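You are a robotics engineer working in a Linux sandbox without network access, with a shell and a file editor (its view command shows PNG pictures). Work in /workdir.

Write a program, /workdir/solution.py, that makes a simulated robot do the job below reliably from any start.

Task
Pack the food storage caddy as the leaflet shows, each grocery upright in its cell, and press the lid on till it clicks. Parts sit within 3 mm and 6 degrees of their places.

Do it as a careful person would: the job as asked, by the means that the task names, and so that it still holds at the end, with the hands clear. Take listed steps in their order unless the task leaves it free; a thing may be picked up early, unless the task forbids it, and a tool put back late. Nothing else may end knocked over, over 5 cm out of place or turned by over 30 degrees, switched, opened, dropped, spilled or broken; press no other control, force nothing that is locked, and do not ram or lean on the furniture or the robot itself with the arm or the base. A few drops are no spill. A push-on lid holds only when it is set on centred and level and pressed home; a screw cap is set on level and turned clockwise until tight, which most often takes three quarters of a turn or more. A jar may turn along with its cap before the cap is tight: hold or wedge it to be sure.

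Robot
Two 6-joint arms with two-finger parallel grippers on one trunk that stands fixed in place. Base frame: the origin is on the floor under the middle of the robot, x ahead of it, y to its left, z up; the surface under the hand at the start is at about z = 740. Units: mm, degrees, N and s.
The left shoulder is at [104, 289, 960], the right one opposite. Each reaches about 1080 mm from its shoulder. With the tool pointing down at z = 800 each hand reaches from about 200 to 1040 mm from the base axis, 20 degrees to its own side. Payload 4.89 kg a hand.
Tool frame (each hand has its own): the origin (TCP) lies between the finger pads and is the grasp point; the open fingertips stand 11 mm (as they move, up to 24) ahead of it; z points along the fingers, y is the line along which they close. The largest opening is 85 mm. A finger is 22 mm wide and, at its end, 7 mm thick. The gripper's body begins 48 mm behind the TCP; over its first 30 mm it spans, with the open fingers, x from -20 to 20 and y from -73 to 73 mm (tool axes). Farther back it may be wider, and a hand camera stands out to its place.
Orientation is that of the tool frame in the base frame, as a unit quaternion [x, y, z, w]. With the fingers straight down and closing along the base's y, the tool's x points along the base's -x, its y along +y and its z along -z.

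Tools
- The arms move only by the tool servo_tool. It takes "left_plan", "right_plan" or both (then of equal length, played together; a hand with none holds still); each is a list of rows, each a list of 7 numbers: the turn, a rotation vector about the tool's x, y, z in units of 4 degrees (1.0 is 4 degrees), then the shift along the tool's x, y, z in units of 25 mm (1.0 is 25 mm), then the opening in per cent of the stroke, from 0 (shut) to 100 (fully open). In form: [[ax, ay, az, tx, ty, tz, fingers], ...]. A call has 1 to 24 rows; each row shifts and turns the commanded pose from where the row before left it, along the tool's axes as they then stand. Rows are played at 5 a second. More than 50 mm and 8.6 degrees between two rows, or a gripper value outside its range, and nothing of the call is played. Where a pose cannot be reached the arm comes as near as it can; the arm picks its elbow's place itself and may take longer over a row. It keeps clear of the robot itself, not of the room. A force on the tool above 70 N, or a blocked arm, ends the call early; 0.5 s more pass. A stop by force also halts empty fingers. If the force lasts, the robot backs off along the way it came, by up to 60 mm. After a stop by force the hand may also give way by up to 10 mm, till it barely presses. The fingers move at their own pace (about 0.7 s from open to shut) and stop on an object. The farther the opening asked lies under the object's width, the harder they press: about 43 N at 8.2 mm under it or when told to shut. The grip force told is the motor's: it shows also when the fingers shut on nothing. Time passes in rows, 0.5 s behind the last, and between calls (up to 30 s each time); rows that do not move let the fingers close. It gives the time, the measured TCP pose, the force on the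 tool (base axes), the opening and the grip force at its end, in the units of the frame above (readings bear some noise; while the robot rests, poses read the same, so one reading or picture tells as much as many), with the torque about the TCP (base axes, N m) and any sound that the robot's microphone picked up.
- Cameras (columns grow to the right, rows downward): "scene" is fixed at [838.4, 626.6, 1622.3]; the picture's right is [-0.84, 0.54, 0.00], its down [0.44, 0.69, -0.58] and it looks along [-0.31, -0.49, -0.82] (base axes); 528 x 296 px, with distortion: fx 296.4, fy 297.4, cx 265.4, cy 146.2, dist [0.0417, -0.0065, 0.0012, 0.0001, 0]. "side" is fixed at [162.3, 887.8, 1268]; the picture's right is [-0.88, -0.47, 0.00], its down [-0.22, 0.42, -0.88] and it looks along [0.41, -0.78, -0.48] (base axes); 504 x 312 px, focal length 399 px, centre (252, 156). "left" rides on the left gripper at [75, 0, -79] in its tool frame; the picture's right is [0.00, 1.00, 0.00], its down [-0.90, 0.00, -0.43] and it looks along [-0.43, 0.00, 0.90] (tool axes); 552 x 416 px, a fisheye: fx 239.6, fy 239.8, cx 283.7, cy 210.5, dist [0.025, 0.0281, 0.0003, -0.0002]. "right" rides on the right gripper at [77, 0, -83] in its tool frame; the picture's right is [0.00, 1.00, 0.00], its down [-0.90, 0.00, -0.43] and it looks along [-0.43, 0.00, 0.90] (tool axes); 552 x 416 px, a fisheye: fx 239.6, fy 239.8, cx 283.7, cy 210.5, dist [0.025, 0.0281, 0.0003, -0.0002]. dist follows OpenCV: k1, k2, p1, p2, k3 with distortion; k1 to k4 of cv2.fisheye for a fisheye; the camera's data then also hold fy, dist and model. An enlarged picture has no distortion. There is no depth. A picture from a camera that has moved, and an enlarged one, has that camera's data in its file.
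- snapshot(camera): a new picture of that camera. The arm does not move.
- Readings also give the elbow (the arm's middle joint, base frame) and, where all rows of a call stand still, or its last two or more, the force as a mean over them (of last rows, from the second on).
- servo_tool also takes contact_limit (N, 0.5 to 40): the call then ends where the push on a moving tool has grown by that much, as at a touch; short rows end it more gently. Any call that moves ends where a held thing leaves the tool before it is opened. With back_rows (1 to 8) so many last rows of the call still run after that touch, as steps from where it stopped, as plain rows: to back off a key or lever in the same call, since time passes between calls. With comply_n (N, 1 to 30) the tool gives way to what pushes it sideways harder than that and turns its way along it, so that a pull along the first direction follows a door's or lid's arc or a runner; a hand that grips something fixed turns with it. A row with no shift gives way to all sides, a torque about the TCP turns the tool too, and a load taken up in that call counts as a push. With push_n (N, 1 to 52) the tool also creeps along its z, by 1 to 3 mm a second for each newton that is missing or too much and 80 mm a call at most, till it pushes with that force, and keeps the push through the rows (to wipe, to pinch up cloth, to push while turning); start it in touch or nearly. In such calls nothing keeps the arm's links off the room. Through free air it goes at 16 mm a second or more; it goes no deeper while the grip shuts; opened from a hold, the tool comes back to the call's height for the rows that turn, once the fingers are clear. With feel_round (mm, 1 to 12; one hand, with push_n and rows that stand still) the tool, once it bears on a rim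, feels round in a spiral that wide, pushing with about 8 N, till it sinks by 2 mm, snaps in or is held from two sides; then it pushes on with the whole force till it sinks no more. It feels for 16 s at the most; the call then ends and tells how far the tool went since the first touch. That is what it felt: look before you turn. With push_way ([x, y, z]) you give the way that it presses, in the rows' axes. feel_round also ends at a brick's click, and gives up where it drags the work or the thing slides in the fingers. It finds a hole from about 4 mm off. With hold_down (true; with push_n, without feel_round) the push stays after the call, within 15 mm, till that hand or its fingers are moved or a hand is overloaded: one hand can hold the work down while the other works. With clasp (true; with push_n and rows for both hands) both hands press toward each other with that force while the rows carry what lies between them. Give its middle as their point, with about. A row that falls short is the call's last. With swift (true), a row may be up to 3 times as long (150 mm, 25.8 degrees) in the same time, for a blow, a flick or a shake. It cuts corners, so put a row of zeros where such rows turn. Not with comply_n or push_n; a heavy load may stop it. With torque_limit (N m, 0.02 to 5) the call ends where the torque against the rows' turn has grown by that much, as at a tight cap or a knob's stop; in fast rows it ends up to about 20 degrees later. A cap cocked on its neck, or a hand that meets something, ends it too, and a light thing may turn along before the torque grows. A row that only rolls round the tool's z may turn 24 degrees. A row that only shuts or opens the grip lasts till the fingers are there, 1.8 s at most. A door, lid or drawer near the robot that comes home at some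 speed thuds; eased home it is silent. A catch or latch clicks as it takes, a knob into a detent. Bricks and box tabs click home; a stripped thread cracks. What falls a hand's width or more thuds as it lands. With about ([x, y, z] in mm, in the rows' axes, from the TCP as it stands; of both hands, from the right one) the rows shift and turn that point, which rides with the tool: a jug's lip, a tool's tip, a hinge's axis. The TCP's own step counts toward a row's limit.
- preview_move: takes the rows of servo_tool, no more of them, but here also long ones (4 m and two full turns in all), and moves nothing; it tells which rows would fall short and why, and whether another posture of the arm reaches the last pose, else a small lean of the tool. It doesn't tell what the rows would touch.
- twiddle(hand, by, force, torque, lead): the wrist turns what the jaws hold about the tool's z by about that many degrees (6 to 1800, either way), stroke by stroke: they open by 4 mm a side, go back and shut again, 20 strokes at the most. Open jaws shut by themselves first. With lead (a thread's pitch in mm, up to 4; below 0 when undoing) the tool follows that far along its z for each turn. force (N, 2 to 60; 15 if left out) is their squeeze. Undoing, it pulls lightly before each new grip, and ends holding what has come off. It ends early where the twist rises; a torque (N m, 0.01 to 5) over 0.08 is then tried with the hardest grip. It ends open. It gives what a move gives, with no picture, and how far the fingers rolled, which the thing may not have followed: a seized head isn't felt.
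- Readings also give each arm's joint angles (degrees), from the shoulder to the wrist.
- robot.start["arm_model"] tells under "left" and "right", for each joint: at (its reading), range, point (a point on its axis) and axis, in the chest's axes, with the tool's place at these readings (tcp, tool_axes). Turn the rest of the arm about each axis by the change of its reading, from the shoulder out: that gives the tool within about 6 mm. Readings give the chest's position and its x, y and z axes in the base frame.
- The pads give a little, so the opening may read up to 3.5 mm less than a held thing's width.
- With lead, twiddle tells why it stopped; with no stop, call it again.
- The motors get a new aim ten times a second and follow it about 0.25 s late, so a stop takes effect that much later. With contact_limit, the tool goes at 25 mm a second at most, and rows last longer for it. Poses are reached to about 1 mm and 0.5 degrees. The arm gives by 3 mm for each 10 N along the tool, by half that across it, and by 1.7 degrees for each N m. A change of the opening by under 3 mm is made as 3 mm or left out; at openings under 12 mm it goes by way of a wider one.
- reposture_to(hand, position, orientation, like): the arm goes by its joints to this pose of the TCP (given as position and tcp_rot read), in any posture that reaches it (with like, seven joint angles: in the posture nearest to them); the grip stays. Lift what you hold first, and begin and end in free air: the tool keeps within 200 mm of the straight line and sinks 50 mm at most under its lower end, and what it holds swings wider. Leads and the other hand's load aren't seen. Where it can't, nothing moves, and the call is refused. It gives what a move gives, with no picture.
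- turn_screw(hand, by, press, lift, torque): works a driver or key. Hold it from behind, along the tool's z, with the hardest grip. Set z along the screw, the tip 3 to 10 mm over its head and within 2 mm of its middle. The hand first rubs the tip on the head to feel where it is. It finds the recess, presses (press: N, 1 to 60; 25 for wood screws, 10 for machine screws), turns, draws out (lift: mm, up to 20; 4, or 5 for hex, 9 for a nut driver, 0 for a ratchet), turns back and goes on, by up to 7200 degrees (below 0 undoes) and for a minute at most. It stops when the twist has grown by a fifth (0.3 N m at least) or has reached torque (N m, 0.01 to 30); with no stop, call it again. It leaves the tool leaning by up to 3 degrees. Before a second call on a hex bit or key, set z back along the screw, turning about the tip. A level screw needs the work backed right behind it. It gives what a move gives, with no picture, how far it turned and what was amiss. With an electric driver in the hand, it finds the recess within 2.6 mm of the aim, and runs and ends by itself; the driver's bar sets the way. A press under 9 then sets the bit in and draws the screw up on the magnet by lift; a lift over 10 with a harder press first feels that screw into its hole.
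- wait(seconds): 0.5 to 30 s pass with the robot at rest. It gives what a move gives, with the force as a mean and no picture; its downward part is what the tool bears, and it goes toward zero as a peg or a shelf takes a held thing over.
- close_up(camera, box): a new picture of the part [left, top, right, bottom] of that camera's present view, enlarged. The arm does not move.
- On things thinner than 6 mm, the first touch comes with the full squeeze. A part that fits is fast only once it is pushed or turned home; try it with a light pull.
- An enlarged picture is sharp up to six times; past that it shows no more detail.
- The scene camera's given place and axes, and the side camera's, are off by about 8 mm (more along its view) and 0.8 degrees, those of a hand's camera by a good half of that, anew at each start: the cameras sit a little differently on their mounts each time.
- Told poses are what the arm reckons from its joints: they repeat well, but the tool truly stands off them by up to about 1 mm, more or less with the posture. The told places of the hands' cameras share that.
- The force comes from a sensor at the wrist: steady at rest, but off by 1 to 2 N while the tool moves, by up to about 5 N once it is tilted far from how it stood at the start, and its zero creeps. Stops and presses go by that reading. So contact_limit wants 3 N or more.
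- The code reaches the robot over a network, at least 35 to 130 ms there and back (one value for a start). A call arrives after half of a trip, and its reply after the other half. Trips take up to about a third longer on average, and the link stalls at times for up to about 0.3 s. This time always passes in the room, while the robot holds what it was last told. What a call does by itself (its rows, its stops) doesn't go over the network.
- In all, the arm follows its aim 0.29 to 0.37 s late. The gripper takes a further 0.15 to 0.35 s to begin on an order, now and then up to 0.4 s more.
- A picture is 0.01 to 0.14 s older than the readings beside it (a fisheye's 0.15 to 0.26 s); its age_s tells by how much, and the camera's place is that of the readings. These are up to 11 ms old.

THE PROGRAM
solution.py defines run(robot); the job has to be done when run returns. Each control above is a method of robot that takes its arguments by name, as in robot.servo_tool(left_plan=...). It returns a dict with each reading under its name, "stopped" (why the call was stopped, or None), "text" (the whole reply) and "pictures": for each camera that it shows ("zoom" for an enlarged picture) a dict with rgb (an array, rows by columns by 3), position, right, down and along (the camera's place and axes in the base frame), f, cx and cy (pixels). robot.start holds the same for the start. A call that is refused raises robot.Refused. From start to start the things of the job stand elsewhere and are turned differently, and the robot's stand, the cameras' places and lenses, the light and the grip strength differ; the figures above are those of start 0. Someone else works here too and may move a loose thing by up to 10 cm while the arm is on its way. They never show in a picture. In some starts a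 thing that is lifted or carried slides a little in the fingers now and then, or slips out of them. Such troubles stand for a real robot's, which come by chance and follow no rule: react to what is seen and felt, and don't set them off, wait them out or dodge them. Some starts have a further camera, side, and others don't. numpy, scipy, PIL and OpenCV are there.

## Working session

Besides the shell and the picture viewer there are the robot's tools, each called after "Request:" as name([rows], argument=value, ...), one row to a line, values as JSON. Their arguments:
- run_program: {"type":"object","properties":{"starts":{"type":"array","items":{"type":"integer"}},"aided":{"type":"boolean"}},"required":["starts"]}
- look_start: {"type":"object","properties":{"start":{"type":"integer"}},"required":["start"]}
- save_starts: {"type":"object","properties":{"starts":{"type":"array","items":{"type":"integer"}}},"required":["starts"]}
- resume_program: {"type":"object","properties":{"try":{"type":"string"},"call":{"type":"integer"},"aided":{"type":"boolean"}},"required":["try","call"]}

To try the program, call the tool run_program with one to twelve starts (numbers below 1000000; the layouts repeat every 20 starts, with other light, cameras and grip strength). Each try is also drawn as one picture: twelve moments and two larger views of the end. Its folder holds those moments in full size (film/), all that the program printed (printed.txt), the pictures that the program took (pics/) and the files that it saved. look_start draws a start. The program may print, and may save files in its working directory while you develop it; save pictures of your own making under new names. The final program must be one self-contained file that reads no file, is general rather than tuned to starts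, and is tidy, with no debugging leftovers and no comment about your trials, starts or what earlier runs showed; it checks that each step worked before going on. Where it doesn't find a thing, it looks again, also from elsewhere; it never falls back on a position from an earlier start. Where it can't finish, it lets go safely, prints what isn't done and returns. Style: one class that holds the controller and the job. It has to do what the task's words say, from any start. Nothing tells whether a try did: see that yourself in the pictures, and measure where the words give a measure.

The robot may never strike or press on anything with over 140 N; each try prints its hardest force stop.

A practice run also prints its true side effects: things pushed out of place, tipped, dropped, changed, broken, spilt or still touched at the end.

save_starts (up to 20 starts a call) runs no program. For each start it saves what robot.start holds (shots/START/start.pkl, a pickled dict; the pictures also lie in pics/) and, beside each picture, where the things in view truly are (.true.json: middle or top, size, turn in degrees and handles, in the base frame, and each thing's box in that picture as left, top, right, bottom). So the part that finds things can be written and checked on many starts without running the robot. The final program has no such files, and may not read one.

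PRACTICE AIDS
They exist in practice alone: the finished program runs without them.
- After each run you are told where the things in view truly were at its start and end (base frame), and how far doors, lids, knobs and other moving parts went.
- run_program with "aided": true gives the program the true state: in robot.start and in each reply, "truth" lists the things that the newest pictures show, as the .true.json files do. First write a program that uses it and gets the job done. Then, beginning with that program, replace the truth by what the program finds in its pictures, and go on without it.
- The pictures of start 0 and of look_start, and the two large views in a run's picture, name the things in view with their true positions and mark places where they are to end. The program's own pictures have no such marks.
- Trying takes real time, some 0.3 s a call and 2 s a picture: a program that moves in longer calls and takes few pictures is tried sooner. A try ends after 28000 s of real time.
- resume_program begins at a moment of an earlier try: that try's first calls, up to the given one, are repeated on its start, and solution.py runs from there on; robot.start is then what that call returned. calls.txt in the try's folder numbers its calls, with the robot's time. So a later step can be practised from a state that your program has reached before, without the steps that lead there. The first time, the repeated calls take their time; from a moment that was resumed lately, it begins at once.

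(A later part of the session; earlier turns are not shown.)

View /workdir/v/all_right.png

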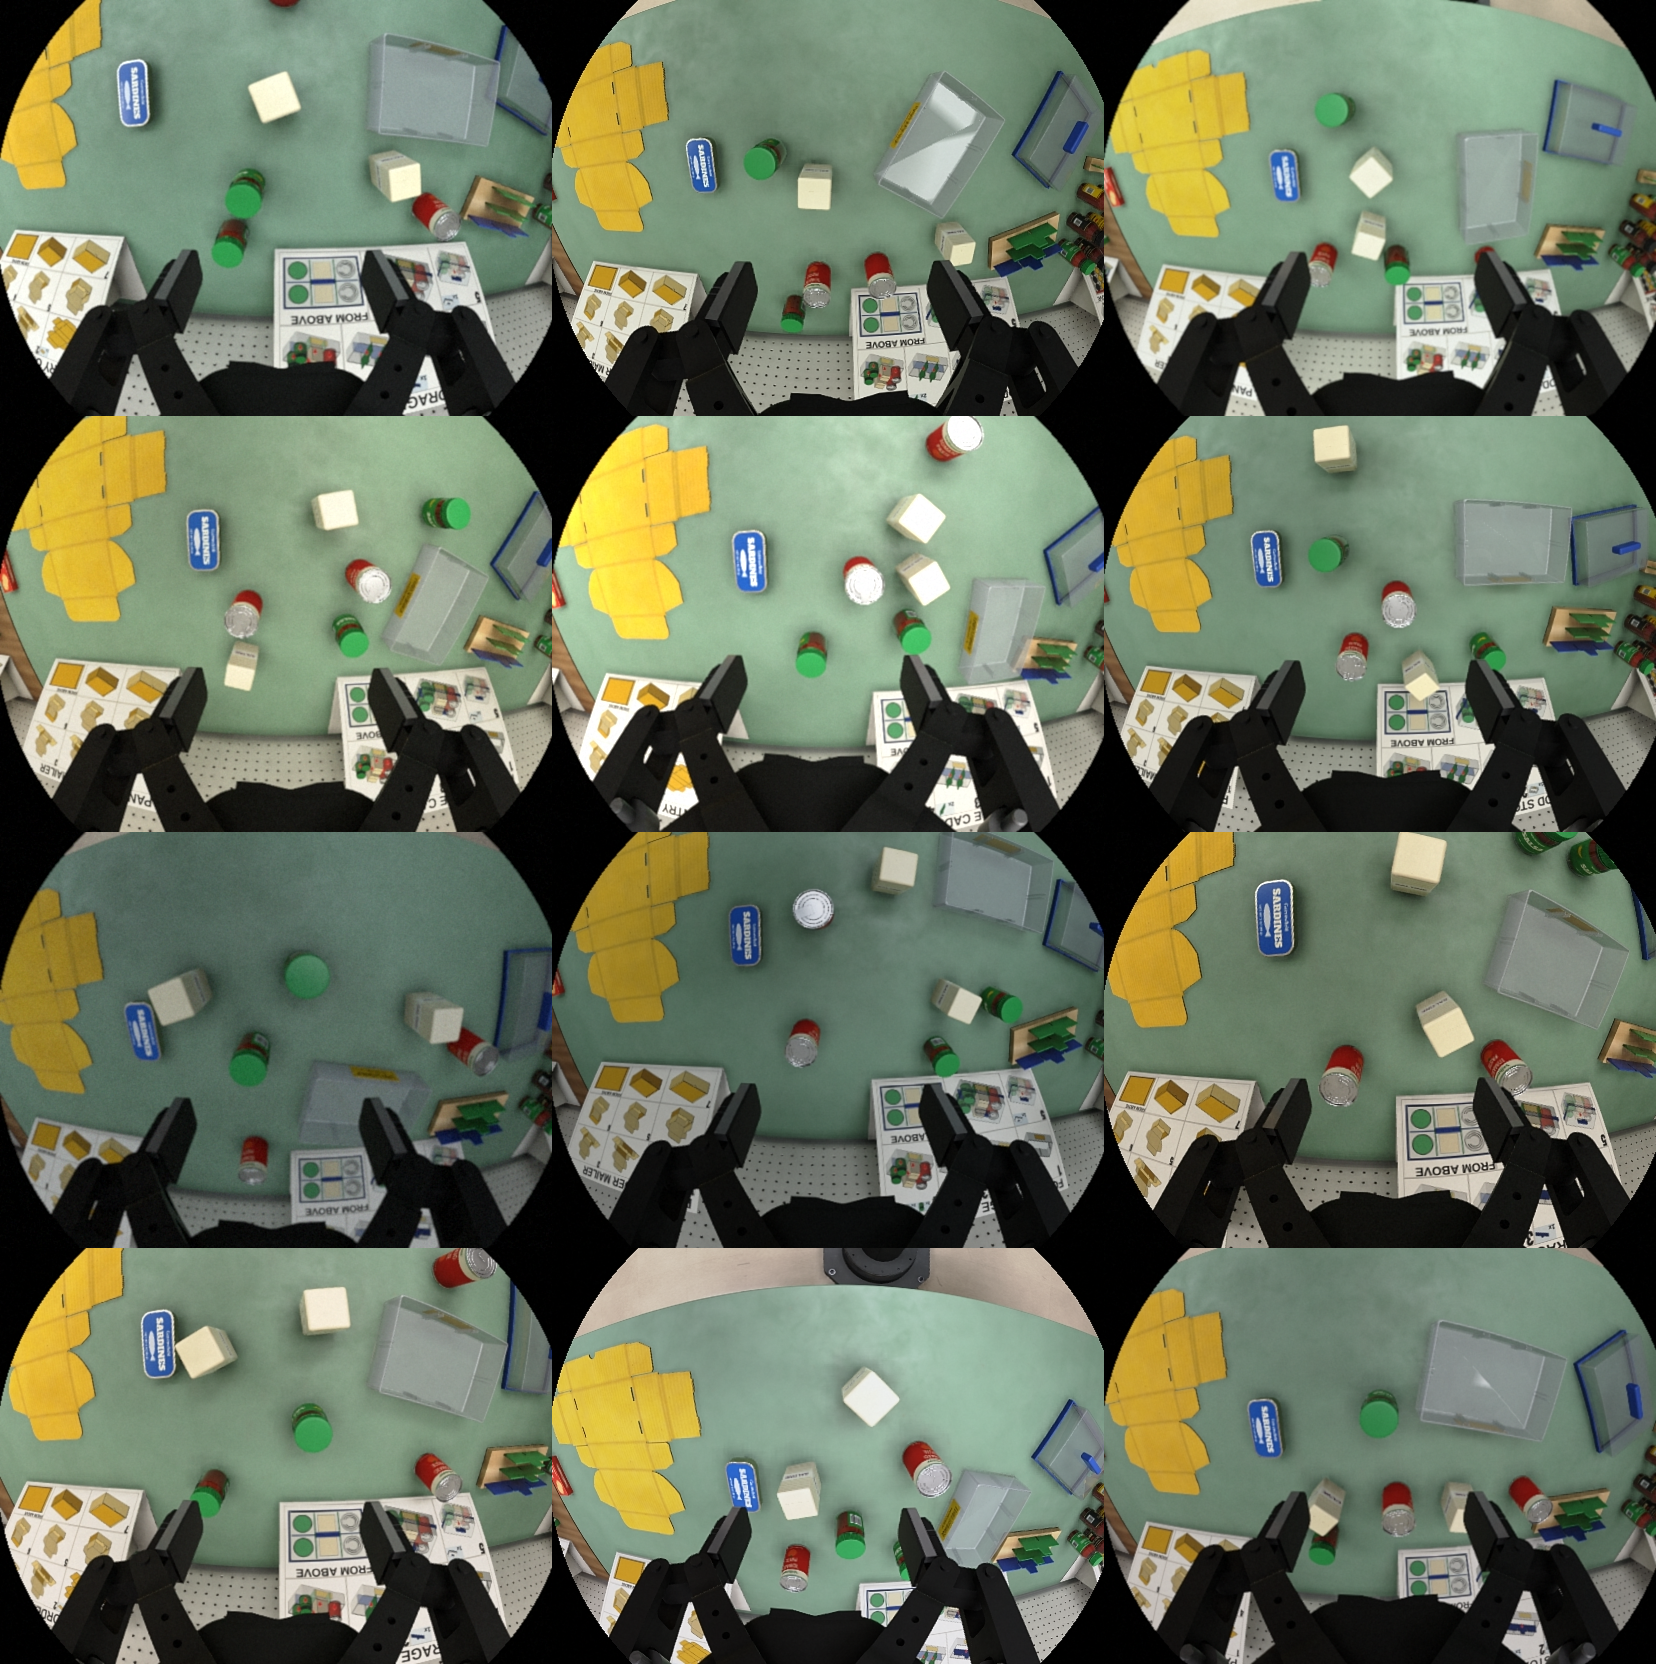

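View /workdir/v/all_left.png

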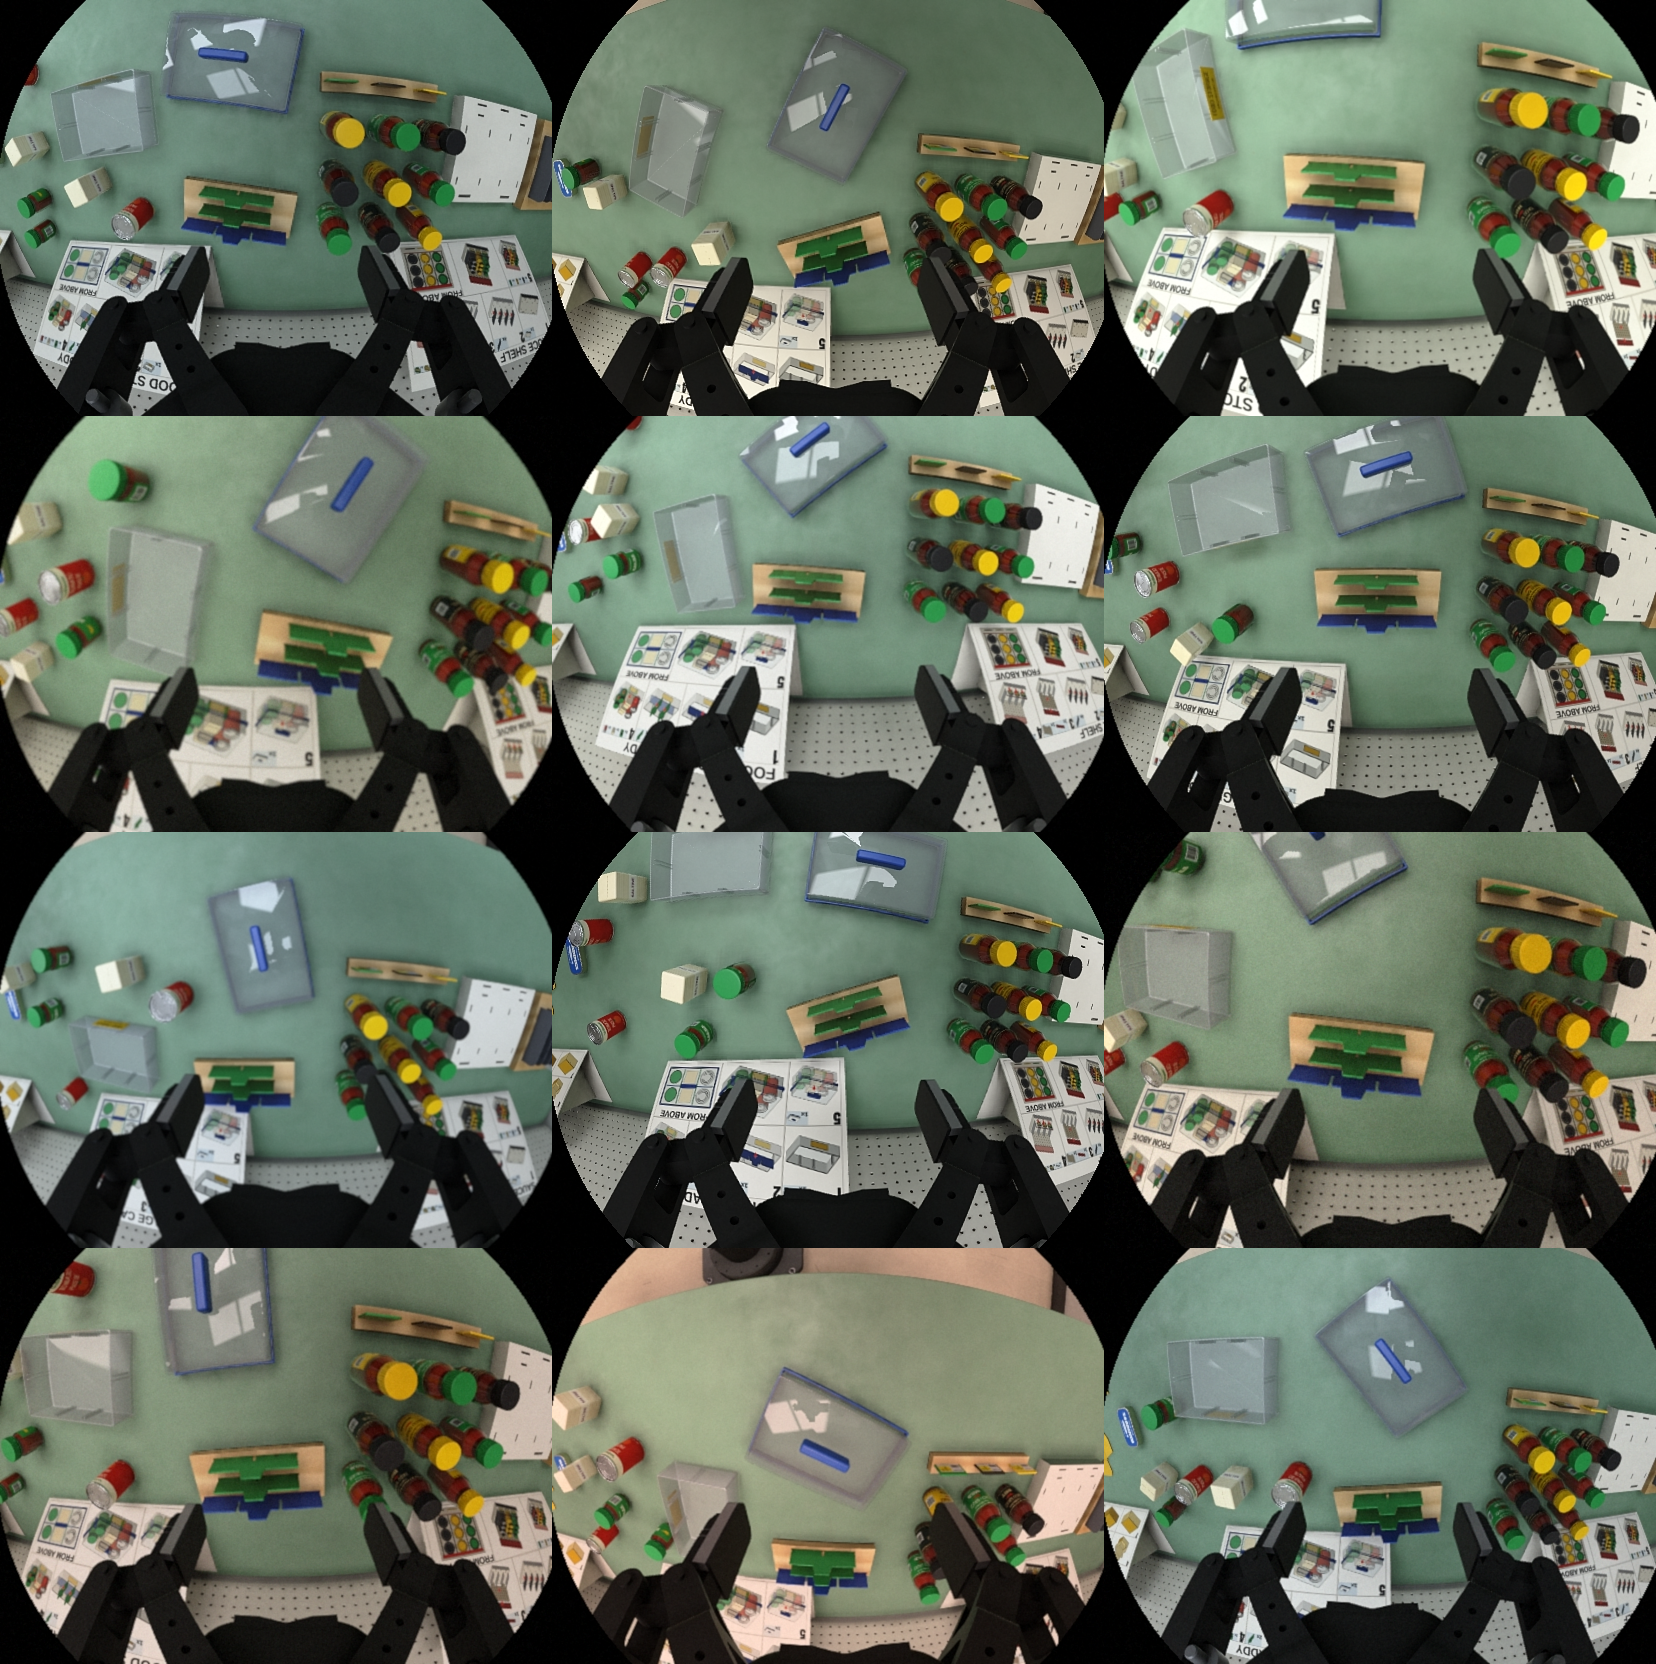

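```bash
cd /workdir; cat > dev/base.py <<'E'
import numpy as np, cv2, math, pickle
from scipy.spatial.transform import Rotation as Rot
def down(yaw=0., pitch=0.):
    """tool pointing down, turned by yaw about base z; pitch>0 tips the fingers toward the tool's -x"""
    return Rot.from_euler('z',yaw,degrees=True)*Rot.from_quat([0,1,0,0])*Rot.from_euler('y',-pitch,degrees=True)
class B:
    def __init__(s,robot):
        s.r=robot; s.last=robot.start
        s.p={h:np.array(robot.start[h+'_position'],float) for h in('left','right')}
        s.R={h:Rot.from_quat(robot.start[h+'_tcp_rot']) for h in('left','right')}
        s.g={h:100. for h in('left','right')}
        s.n=0
    def rows(s,h,p,R,g,step=45,turn=8):
        p0,R0=s.p[h],s.R[h]
        rv=(R0.inv()*R).as_rotvec()
        n=max(1,int(math.ceil(max(np.linalg.norm(p-p0)/step,np.degrees(np.linalg.norm(rv))/turn))))
        out=[]
        for i in range(n):
            Ri=R0*Rot.from_rotvec(rv*i/n)
            out.append(list(np.degrees(rv)/n/4)+list(Ri.inv().apply((p-p0)/n)/25)+[g])
        return [[float(x) for x in r] for r in out]
    def go(s,h,p,R=None,g=None,step=45,**kw):
        p=np.array(p,float); R=s.R[h] if R is None else R
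        g=s.g[h] if g is None else g
        rows=s.rows(h,p,R,g,step)
        for i in range(0,len(rows),24):
            s.last=s.r.servo_tool(**{h+'_plan':rows[i:i+24]},**kw)
            if s.last['stopped']: break
        s.g[h]=g
        s.p[h]=np.array(s.last[h+'_position'],float); s.R[h]=Rot.from_quat(s.last[h+'_tcp_rot'])
        print(h,'->',np.round(p,1),'at',s.p[h],'rot err',np.round((R.inv()*s.R[h]).as_rotvec(degrees=True),2),'F',s.last[h+'_ft_force'],'T',s.last[h+'_ft_torque'],'w',s.last[h+'_gripper_width'],s.last['stopped'],'t',s.last['clock'])
        return s.last
    def save(s,name,rep):
        pickle.dump(rep,open(name+'.pkl','wb'))
E
cat dev/base.py > solution.py; cat >> solution.py <<'E'
def run(robot):
    b=B(robot)
    r=b.go('right',[620,-300,1100]); print(r['text']); print(r.keys(), r['pictures'].keys())
    # leaflet
    b.go('left',[640,130,1050],down(0,45))
    r=robot.snapshot(camera='left'); b.save('leaf',r)
    r=robot.close_up(camera='left',box=[160,60,400,280]); print(r['text'],{k:v for k,v in r['pictures']['zoom'].items() if k!='rgb'},r['pictures']['zoom']['rgb'].shape)
    b.go('left',[720,130,960],down(0,55))
    r=robot.snapshot(camera='left')
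    for box in ([100,20,290,170],[270,20,460,170],[100,150,290,300],[270,150,460,300]):
        r=robot.close_up(camera='left',box=box)
    b.go('left',[640,130,1050],down(0,0))
    # caddy
    b.go('left',[540,126,900],down(0,0))
    r=robot.snapshot(camera='left')
    r=robot.close_up(camera='left',box=[140,60,420,270])
    # partitions
    b.go('left',[600,380,950],down(0,0))
    b.go('left',[600,380,860],down(0,20))
    r=robot.snapshot(camera='left')
    r=robot.close_up(camera='left',box=[140,60,420,270])
    b.go('left',[500,380,950],down(0,0))
    r=robot.close_up(camera='left',box=[140,60,420,270])
E
```

```text
(no output)
```

Request:
run_program(starts=[0], aided=true)

```text
start 0: the program ran to its end; ended at 18 s after 20 calls; force stops 0; side effects: none; picture: runs/002_start0/film.png
truly, at the start (base frame, mm): storage caddy middle [510.0, 126.0, 770.0], turned -90.0 degrees; long partition middle [741.0, 366.0, 780.0], turned -100.0 degrees; short partition middle [707.0, 372.0, 780.0], turned -100.0 degrees; short partition middle [672.0, 378.0, 780.0], turned -100.0 degrees; tomato paste can middle [374.0, -102.0, 783.0], turned -31.0 degrees; tomato paste can middle [708.0, 162.0, 783.0], turned 86.0 degrees; saltine stack middle [538.0, -113.0, 783.0], turned 111.0 degrees; saltine stack middle [639.0, 64.0, 783.0], turned -75.0 degrees; salsa jar middle [671.0, -156.0, 780.0], turned -50.0 degrees; salsa jar middle [758.0, -187.0, 780.0], turned 96.0 degrees; caddy lid middle [444.0, 375.0, 777.0], turned 79.0 degrees; hot sauce bottle middle [637.0, 543.0, 799.0], turned -105.0 degrees; medium sauce bottle middle [555.0, 543.0, 799.0], turned -115.0 degrees; mild sauce bottle middle [719.0, 543.0, 799.0], turned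 -80.0 degrees; medium sauce bottle middle [637.0, 625.0, 799.0], turned -30.0 degrees; mild sauce bottle middle [555.0, 625.0, 799.0], turned -55.0 degrees
truly, at the end (base frame, mm): storage caddy middle [510.0, 126.0, 770.0], turned -90.0 degrees; long partition middle [741.0, 366.0, 780.0], turned -100.0 degrees; short partition middle [707.0, 372.0, 780.0], turned -100.0 degrees; short partition middle [672.0, 378.0, 780.0], turned -100.0 degrees; tomato paste can middle [374.0, -102.0, 783.0], turned -31.0 degrees; tomato paste can middle [708.0, 162.0, 783.0], turned 86.0 degrees; saltine stack middle [538.0, -113.0, 783.0], turned 111.0 degrees; saltine stack middle [639.0, 64.0, 783.0], turned -75.0 degrees; salsa jar middle [671.0, -156.0, 780.0], turned -50.0 degrees; salsa jar middle [758.0, -187.0, 780.0], turned 96.0 degrees; caddy lid middle [444.0, 375.0, 777.0], turned 79.0 degrees; medium sauce bottle middle [555.0, 543.0, 799.0], turned -115.0 degrees; price ticket middle [482.0, 547.0, 770.0], turned -90.0 degrees; hot sauce bottle middle [637.0, 543.0, 799.0], turned -105.0 degrees; partition block middle [705.0, 372.0, 748.0], turned -100.0 degrees; mild sauce bottle middle [555.0, 625.0, 799.0], turned -55.0 degrees
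truly, parts that move: yellow mailer left lid wing turns from 90 (shut) to 0 (open) degrees: 0 at the start, 0 to 0 on the way, 0 at the end; yellow mailer left back ear turns from 90 (shut) to 0 (open) degrees: 0 at the start, 0 to 0 on the way, 0 at the end
T [-0.03, -0.03, 0.0] w 85.3 None t 2.6
clock: 2.6
left_position: [601.0, 459.3, 1060.3]
left_tcp_rot: [0.0, 1.0, 0.0, 0.0]
left_ft_force: [0.0, 0.2, 0.0]
left_ft_torque: [-0.01, 0.0, -0.01]
left_gripper_width: 85.3
left_grasp_force: 0.1
left_joint angles: [-18.5, 5.7, 0.0, 96.2, 101.8, 90.0, -18.5]
left_elbow: [102.0, 426.9, 1383.0]
right_position: [620.1, -299.3, 1100.1]
right_tcp_rot: [0.0, 1.0, 0.0, 0.0]
right_ft_force: [-0.3, 0.1, -0.3]
right_ft_torque: [-0.03, -0.03, 0.0]
right_gripper_width: 85.3
right_grasp_force: 0.2
right_joint angles: [-1.4, 9.1, 0.0, 86.4, 95.5, 90.0, -1.4]
right_elbow: [127.2, -415.1, 1379.9]
right joints allow a turn about the tool's z of: [170.0, -170.0]
chest position: [-0.0, 0.2, 960.0]
chest axes: [[1.0, 0.0, 0.0], [0.0, 1.0, 0.0], [0.0, 0.0, 1.0]]
dict_keys(['stopped', 'text', 'clock', 'left_position', 'left_tcp_rot', 'left_ft_force', 'left_ft_torque', 'left_gripper_width', 'left_grasp_force', 'left_joint angles', 'left_elbow', 'right_position', 'right_tcp_rot', 'right_ft_force', 'right_ft_torque', 'right_gripper_width', 'right_grasp_force', 'right_joint angles', 'right_elbow', "right joints allow a turn about the tool's z of", 'chest position', 'chest axes', 'truth', 'pictures']) dict_keys([])
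left -> [ 640.  130. 1050.] at [ 640.2  130.7 1050.4] rot err [-0.04  0.33 -0.11] F [0.7, 0.5, 2.1] T [-0.05, 0.26, -0.03] w 85.3 None t 5.8
1.86 times; it has an f, cx and cy of its own {'position': array([ 531.6,  130.4, 1053.6]), 'right': array([-2.e-03,  1.e+00, -5.e-04]), 'down': array([0.3396, 0.0011, 0.9406]), 'along': array([ 0.9406,  0.0018, -0.3396]), 'f': 444.9, 'cx': 285.8, 'cy': 377.6, 'age_s': 0.199} (552, 552, 3)
left -> [720. 130. 960.] at [720.4 129.6 960.1] rot err [-0.05 -0.28  0.15] F [0.4, -0.5, 2.7] T [0.05, 0.35, 0.07] w 85.3 None t 7.2
left -> [ 640.  130. 1050.] at [ 639.2  130.2 1050.1] rot err [ 0.23  0.   -0.11] F [0.4, 0.8, -0.8] T [-0.1, 0.04, -0.01] w 85.3 None t 10.7
left -> [540. 126. 900.] at [540.3 126.  900. ] rot err [ 0.23 -0.11 -0.11] F [0.6, -0.2, -0.3] T [0.04, 0.08, 0.02] w 85.3 None t 12.3
left -> [600. 380. 950.] at [601.6 380.3 951. ] rot err [-0.23  0.11  0.46] F [0.1, -0.4, 0.1] T [0.07, -0.01, 0.01] w 85.3 None t 14.6
left -> [600. 380. 860.] at [600.  379.4 860. ] rot err [ 0.09 -0.04 -0.13] F [0.4, 0.0, 1.1] T [0.01, 0.09, 0.02] w 85.3 None t 16.0
left -> [500. 380. 950.] at [499.8 379.1 951. ] rot err [-0.34 -0.46 -0.23] F [1.1, 0.4, 0.5] T [-0.03, 0.15, -0.01] w 85.3 None t 17.5
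```

```bash
cd /workdir; ls runs/002_start0 runs/002_start0/pics; cat runs/002_start0/calls.txt | cut -c1-200; python3 - <<'E'
import cv2,glob,numpy as np
fs=sorted(glob.glob('/workdir/runs/002_start0/pics/*.png'))
print([(f.split('/')[-1],cv2.imread(f).shape) for f in fs])
E
```

```text
runs/002_start0:
calls.txt
film
film.png
leaf.pkl
pics
printed.txt
solution.py

runs/002_start0/pics:
000_left.json
000_left.png
000_right.json
000_right.png
000_scene.json
000_scene.png
000_side.json
000_side.png
004_left.json
004_left.png
005_zoom.json
005_zoom.png
007_left.json
007_left.png
008_zoom.json
008_zoom.png
009_zoom.json
009_zoom.png
010_zoom.json
010_zoom.png
011_zoom.json
011_zoom.png
015_left.json
015_left.png
016_zoom.json
016_zoom.png
019_left.json
019_left.png
020_zoom.json
020_zoom.png
023_zoom.json
023_zoom.png
1 2.6 s servo_tool
2 5.8 s servo_tool
3 5.8 s snapshot
4 5.9 s close_up
5 7.2 s servo_tool
6 7.3 s snapshot
7 7.4 s close_up
8 7.5 s close_up
9 7.6 s close_up
10 7.7 s close_up
11 10.7 s servo_tool
12 12.3 s servo_tool
13 12.4 s snapshot
14 12.5 s close_up
15 14.6 s servo_tool
16 16.0 s servo_tool
17 16.1 s snapshot
18 16.2 s close_up
19 17.5 s servo_tool
20 17.6 s close_up
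[('000_left.png', (416, 552, 3)), ('000_right.png', (416, 552, 3)), ('000_scene.png', (296, 528, 3)), ('000_side.png', (312, 504, 3)), ('004_left.png', (416, 552, 3)), ('005_zoom.png', (552, 552, 3)), ('007_left.png', (416, 552, 3)), ('008_zoom.png', (552, 552, 3)), ('009_zoom.png', (552, 552, 3)), ('010_zoom.png', (552, 552, 3)), ('011_zoom.png', (552, 552, 3)), ('015_left.png', (416, 552, 3)), ('016_zoom.png', (552, 552, 3)), ('019_left.png', (416, 552, 3)), ('020_zoom.png', (552, 552, 3)), ('023_zoom.png', (552, 552, 3))]
```

```bash
cd /workdir; cat > dev/mont.py <<'E'
import cv2,sys,numpy as np
def mont(ims,cols=3,out=None,size=None):
    H=max(i.shape[0] for i in ims); W=max(i.shape[1] for i in ims)
    ims=[cv2.copyMakeBorder(i,0,H-i.shape[0],0,W-i.shape[1],cv2.BORDER_CONSTANT) for i in ims]
    while len(ims)%cols: ims.append(np.zeros_like(ims[0]))
    m=np.vstack([np.hstack(ims[i:i+cols]) for i in range(0,len(ims),cols)])
    if size: m=cv2.resize(m,None,fx=size,fy=size,interpolation=cv2.INTER_AREA if size<1 else cv2.INTER_CUBIC)
    if out: cv2.imwrite(out,m)
    return m
if __name__=='__main__':
    out,cols=sys.argv[1],int(sys.argv[2])
    mont([cv2.imread(f) for f in sys.argv[3:]],cols,out)
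E
python3 - <<'E'
import sys; sys.path.insert(0,'/workdir/dev')
from mont import *
p='/workdir/runs/002_start0/pics/'
r=lambda n:cv2.imread(p+n+'.png')[::-1,::-1]
mont([r('011_zoom'),r('010_zoom'),r('005_zoom'),r('009_zoom'),r('008_zoom'),r('007_left')],3,'/workdir/v/a.png')
mont([r('016_zoom'),r('020_zoom'),r('023_zoom'),r('015_left'),r('019_left'),r('004_left')],3,'/workdir/v/b.png')
E
```

```text
(no output)
```

View /workdir/v/a.png

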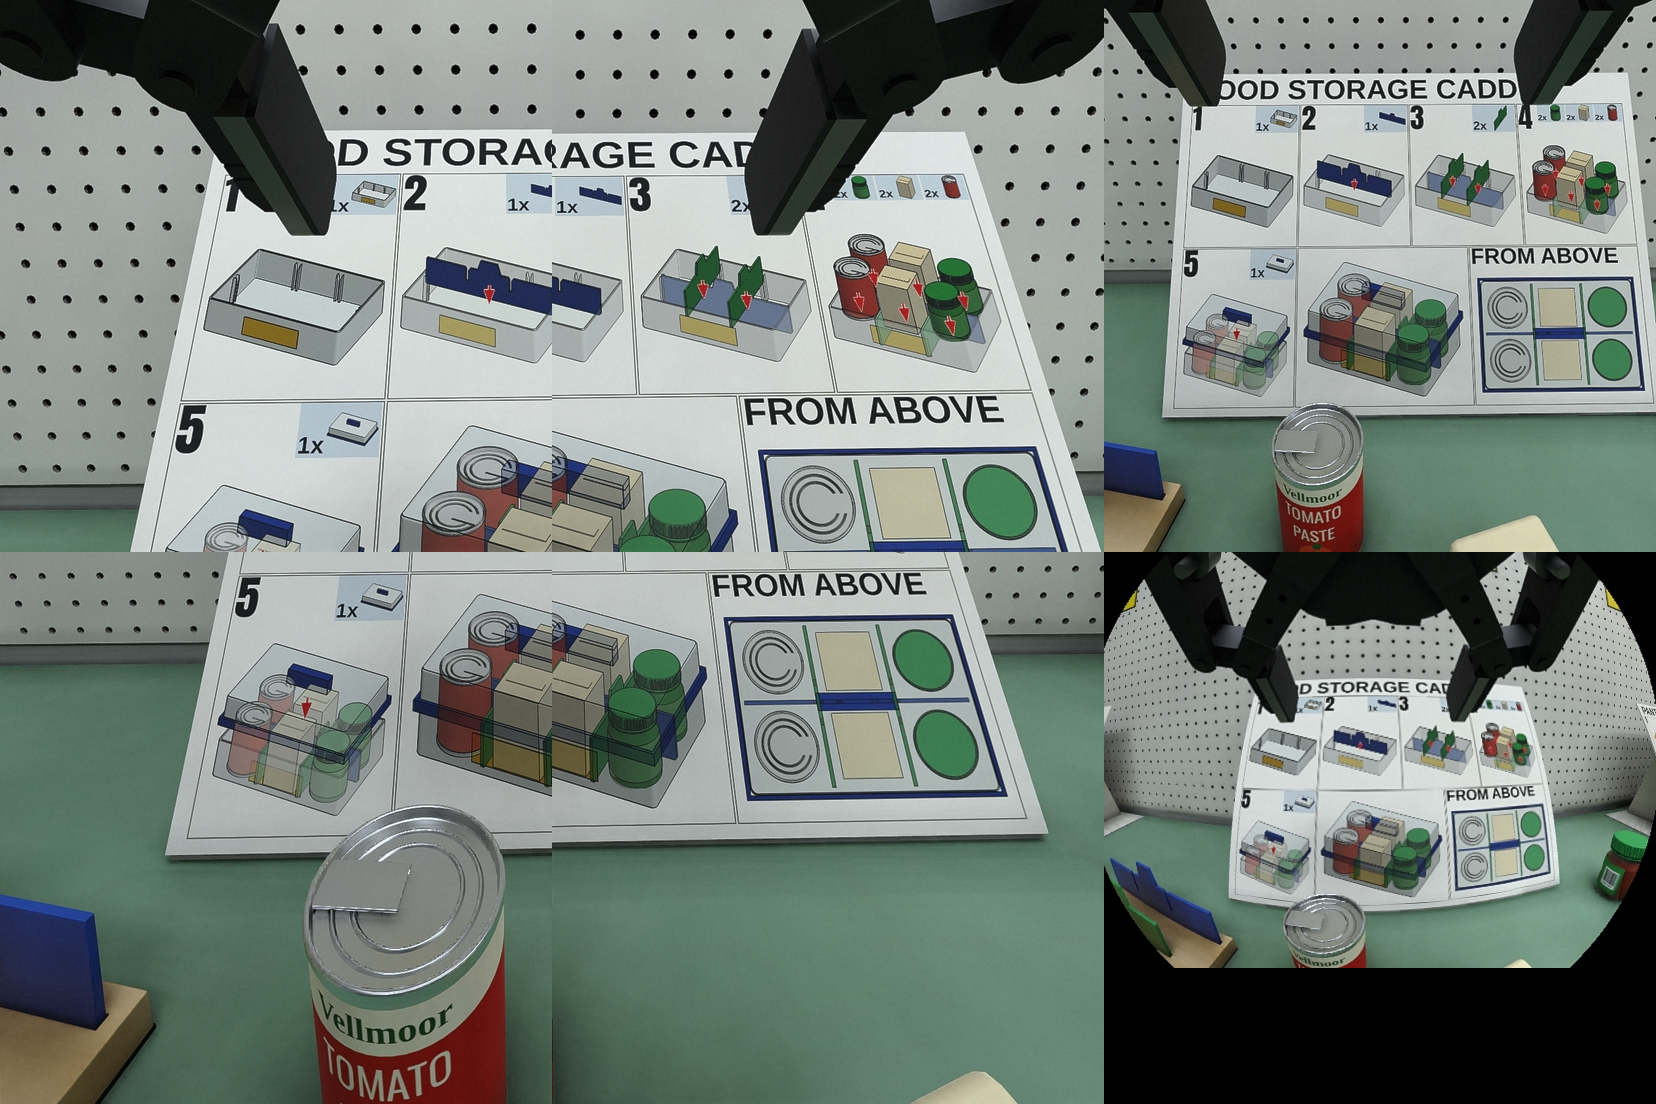

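View /workdir/v/b.png

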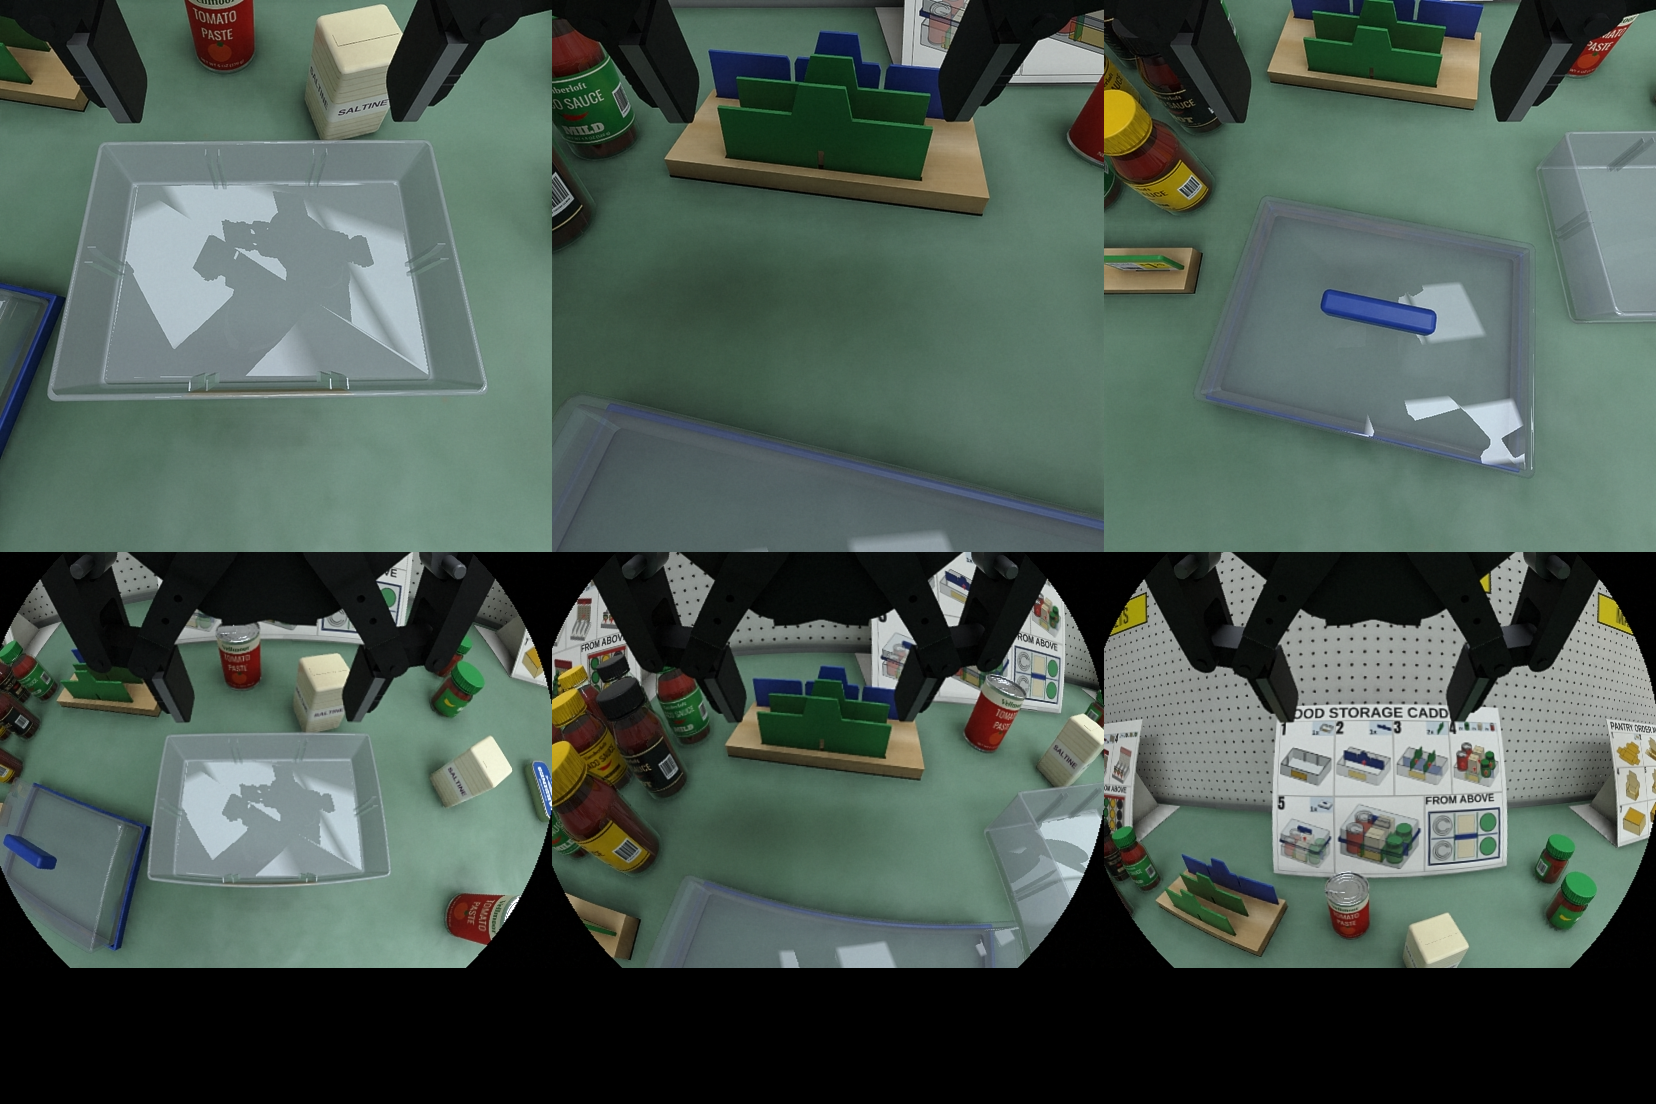

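```bash
cd /workdir; cat dev/base.py > solution.py; cat >> solution.py <<'E'
def run(robot):
    b=B(robot)
    def pr(r,h='left'): print('   ',r['clock'],r[h+'_position'],r[h+'_tcp_rot'],r[h+'_ft_force'])
    log=[]
    def shot(h,tag,boxes):
        r=robot.wait(seconds=0.5); pr(r,h)
        for box in boxes:
            r=robot.snapshot(camera=h) if box is None else robot.close_up(camera=h,box=box)
            log.append((h,tag,box,r))
    b.go('right',[450,-500,1100])
    b.go('left',[600,200,1000])
    for i in range(3): pr(robot.wait(seconds=0.5))
    for i in range(3): pr(robot.servo_tool(left_plan=[[0,0,0,0,0,0,100]]*2))
    for i in range(4): pr(robot.servo_tool(left_plan=[[0,0,0,0.02,0,0,100]]))
    for i in range(2): pr(robot.servo_tool(left_plan=[[0,0,0.05,0,0,0,100]]))
    pr(robot.wait(seconds=0.5))
    W=[130,40,437,290]
    for h,c in(('left',np.array([620,220,740.])),('right',np.array([620,-120,740.]))):
        for yaw,pitch,d in[(0,0,330),(-70,0,330),(70,0,330),(0,-25,330),(0,20,330),(-35,-15,250),(35,-15,250),(0,0,420)]:
            R=down(yaw,pitch)
            al=R.apply([-0.43,0,0.903])
            al=R.apply(Rot.from_euler('y',10,degrees=True).apply([-0.43,0,0.903]))
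            p=c-al*d-R.apply([75,0,-79])
            b.go(h,p,R)
            shot(h,(yaw,pitch,d),[None,W])
        b.go(h,[450,500 if h=='left' else -500,1100],down())
        shot(h,'fingers',[None,[130,200,437,400],[150,220,250,320],[330,220,430,320]])
    b.save('log',log)
E
```

```text
(no output)
```

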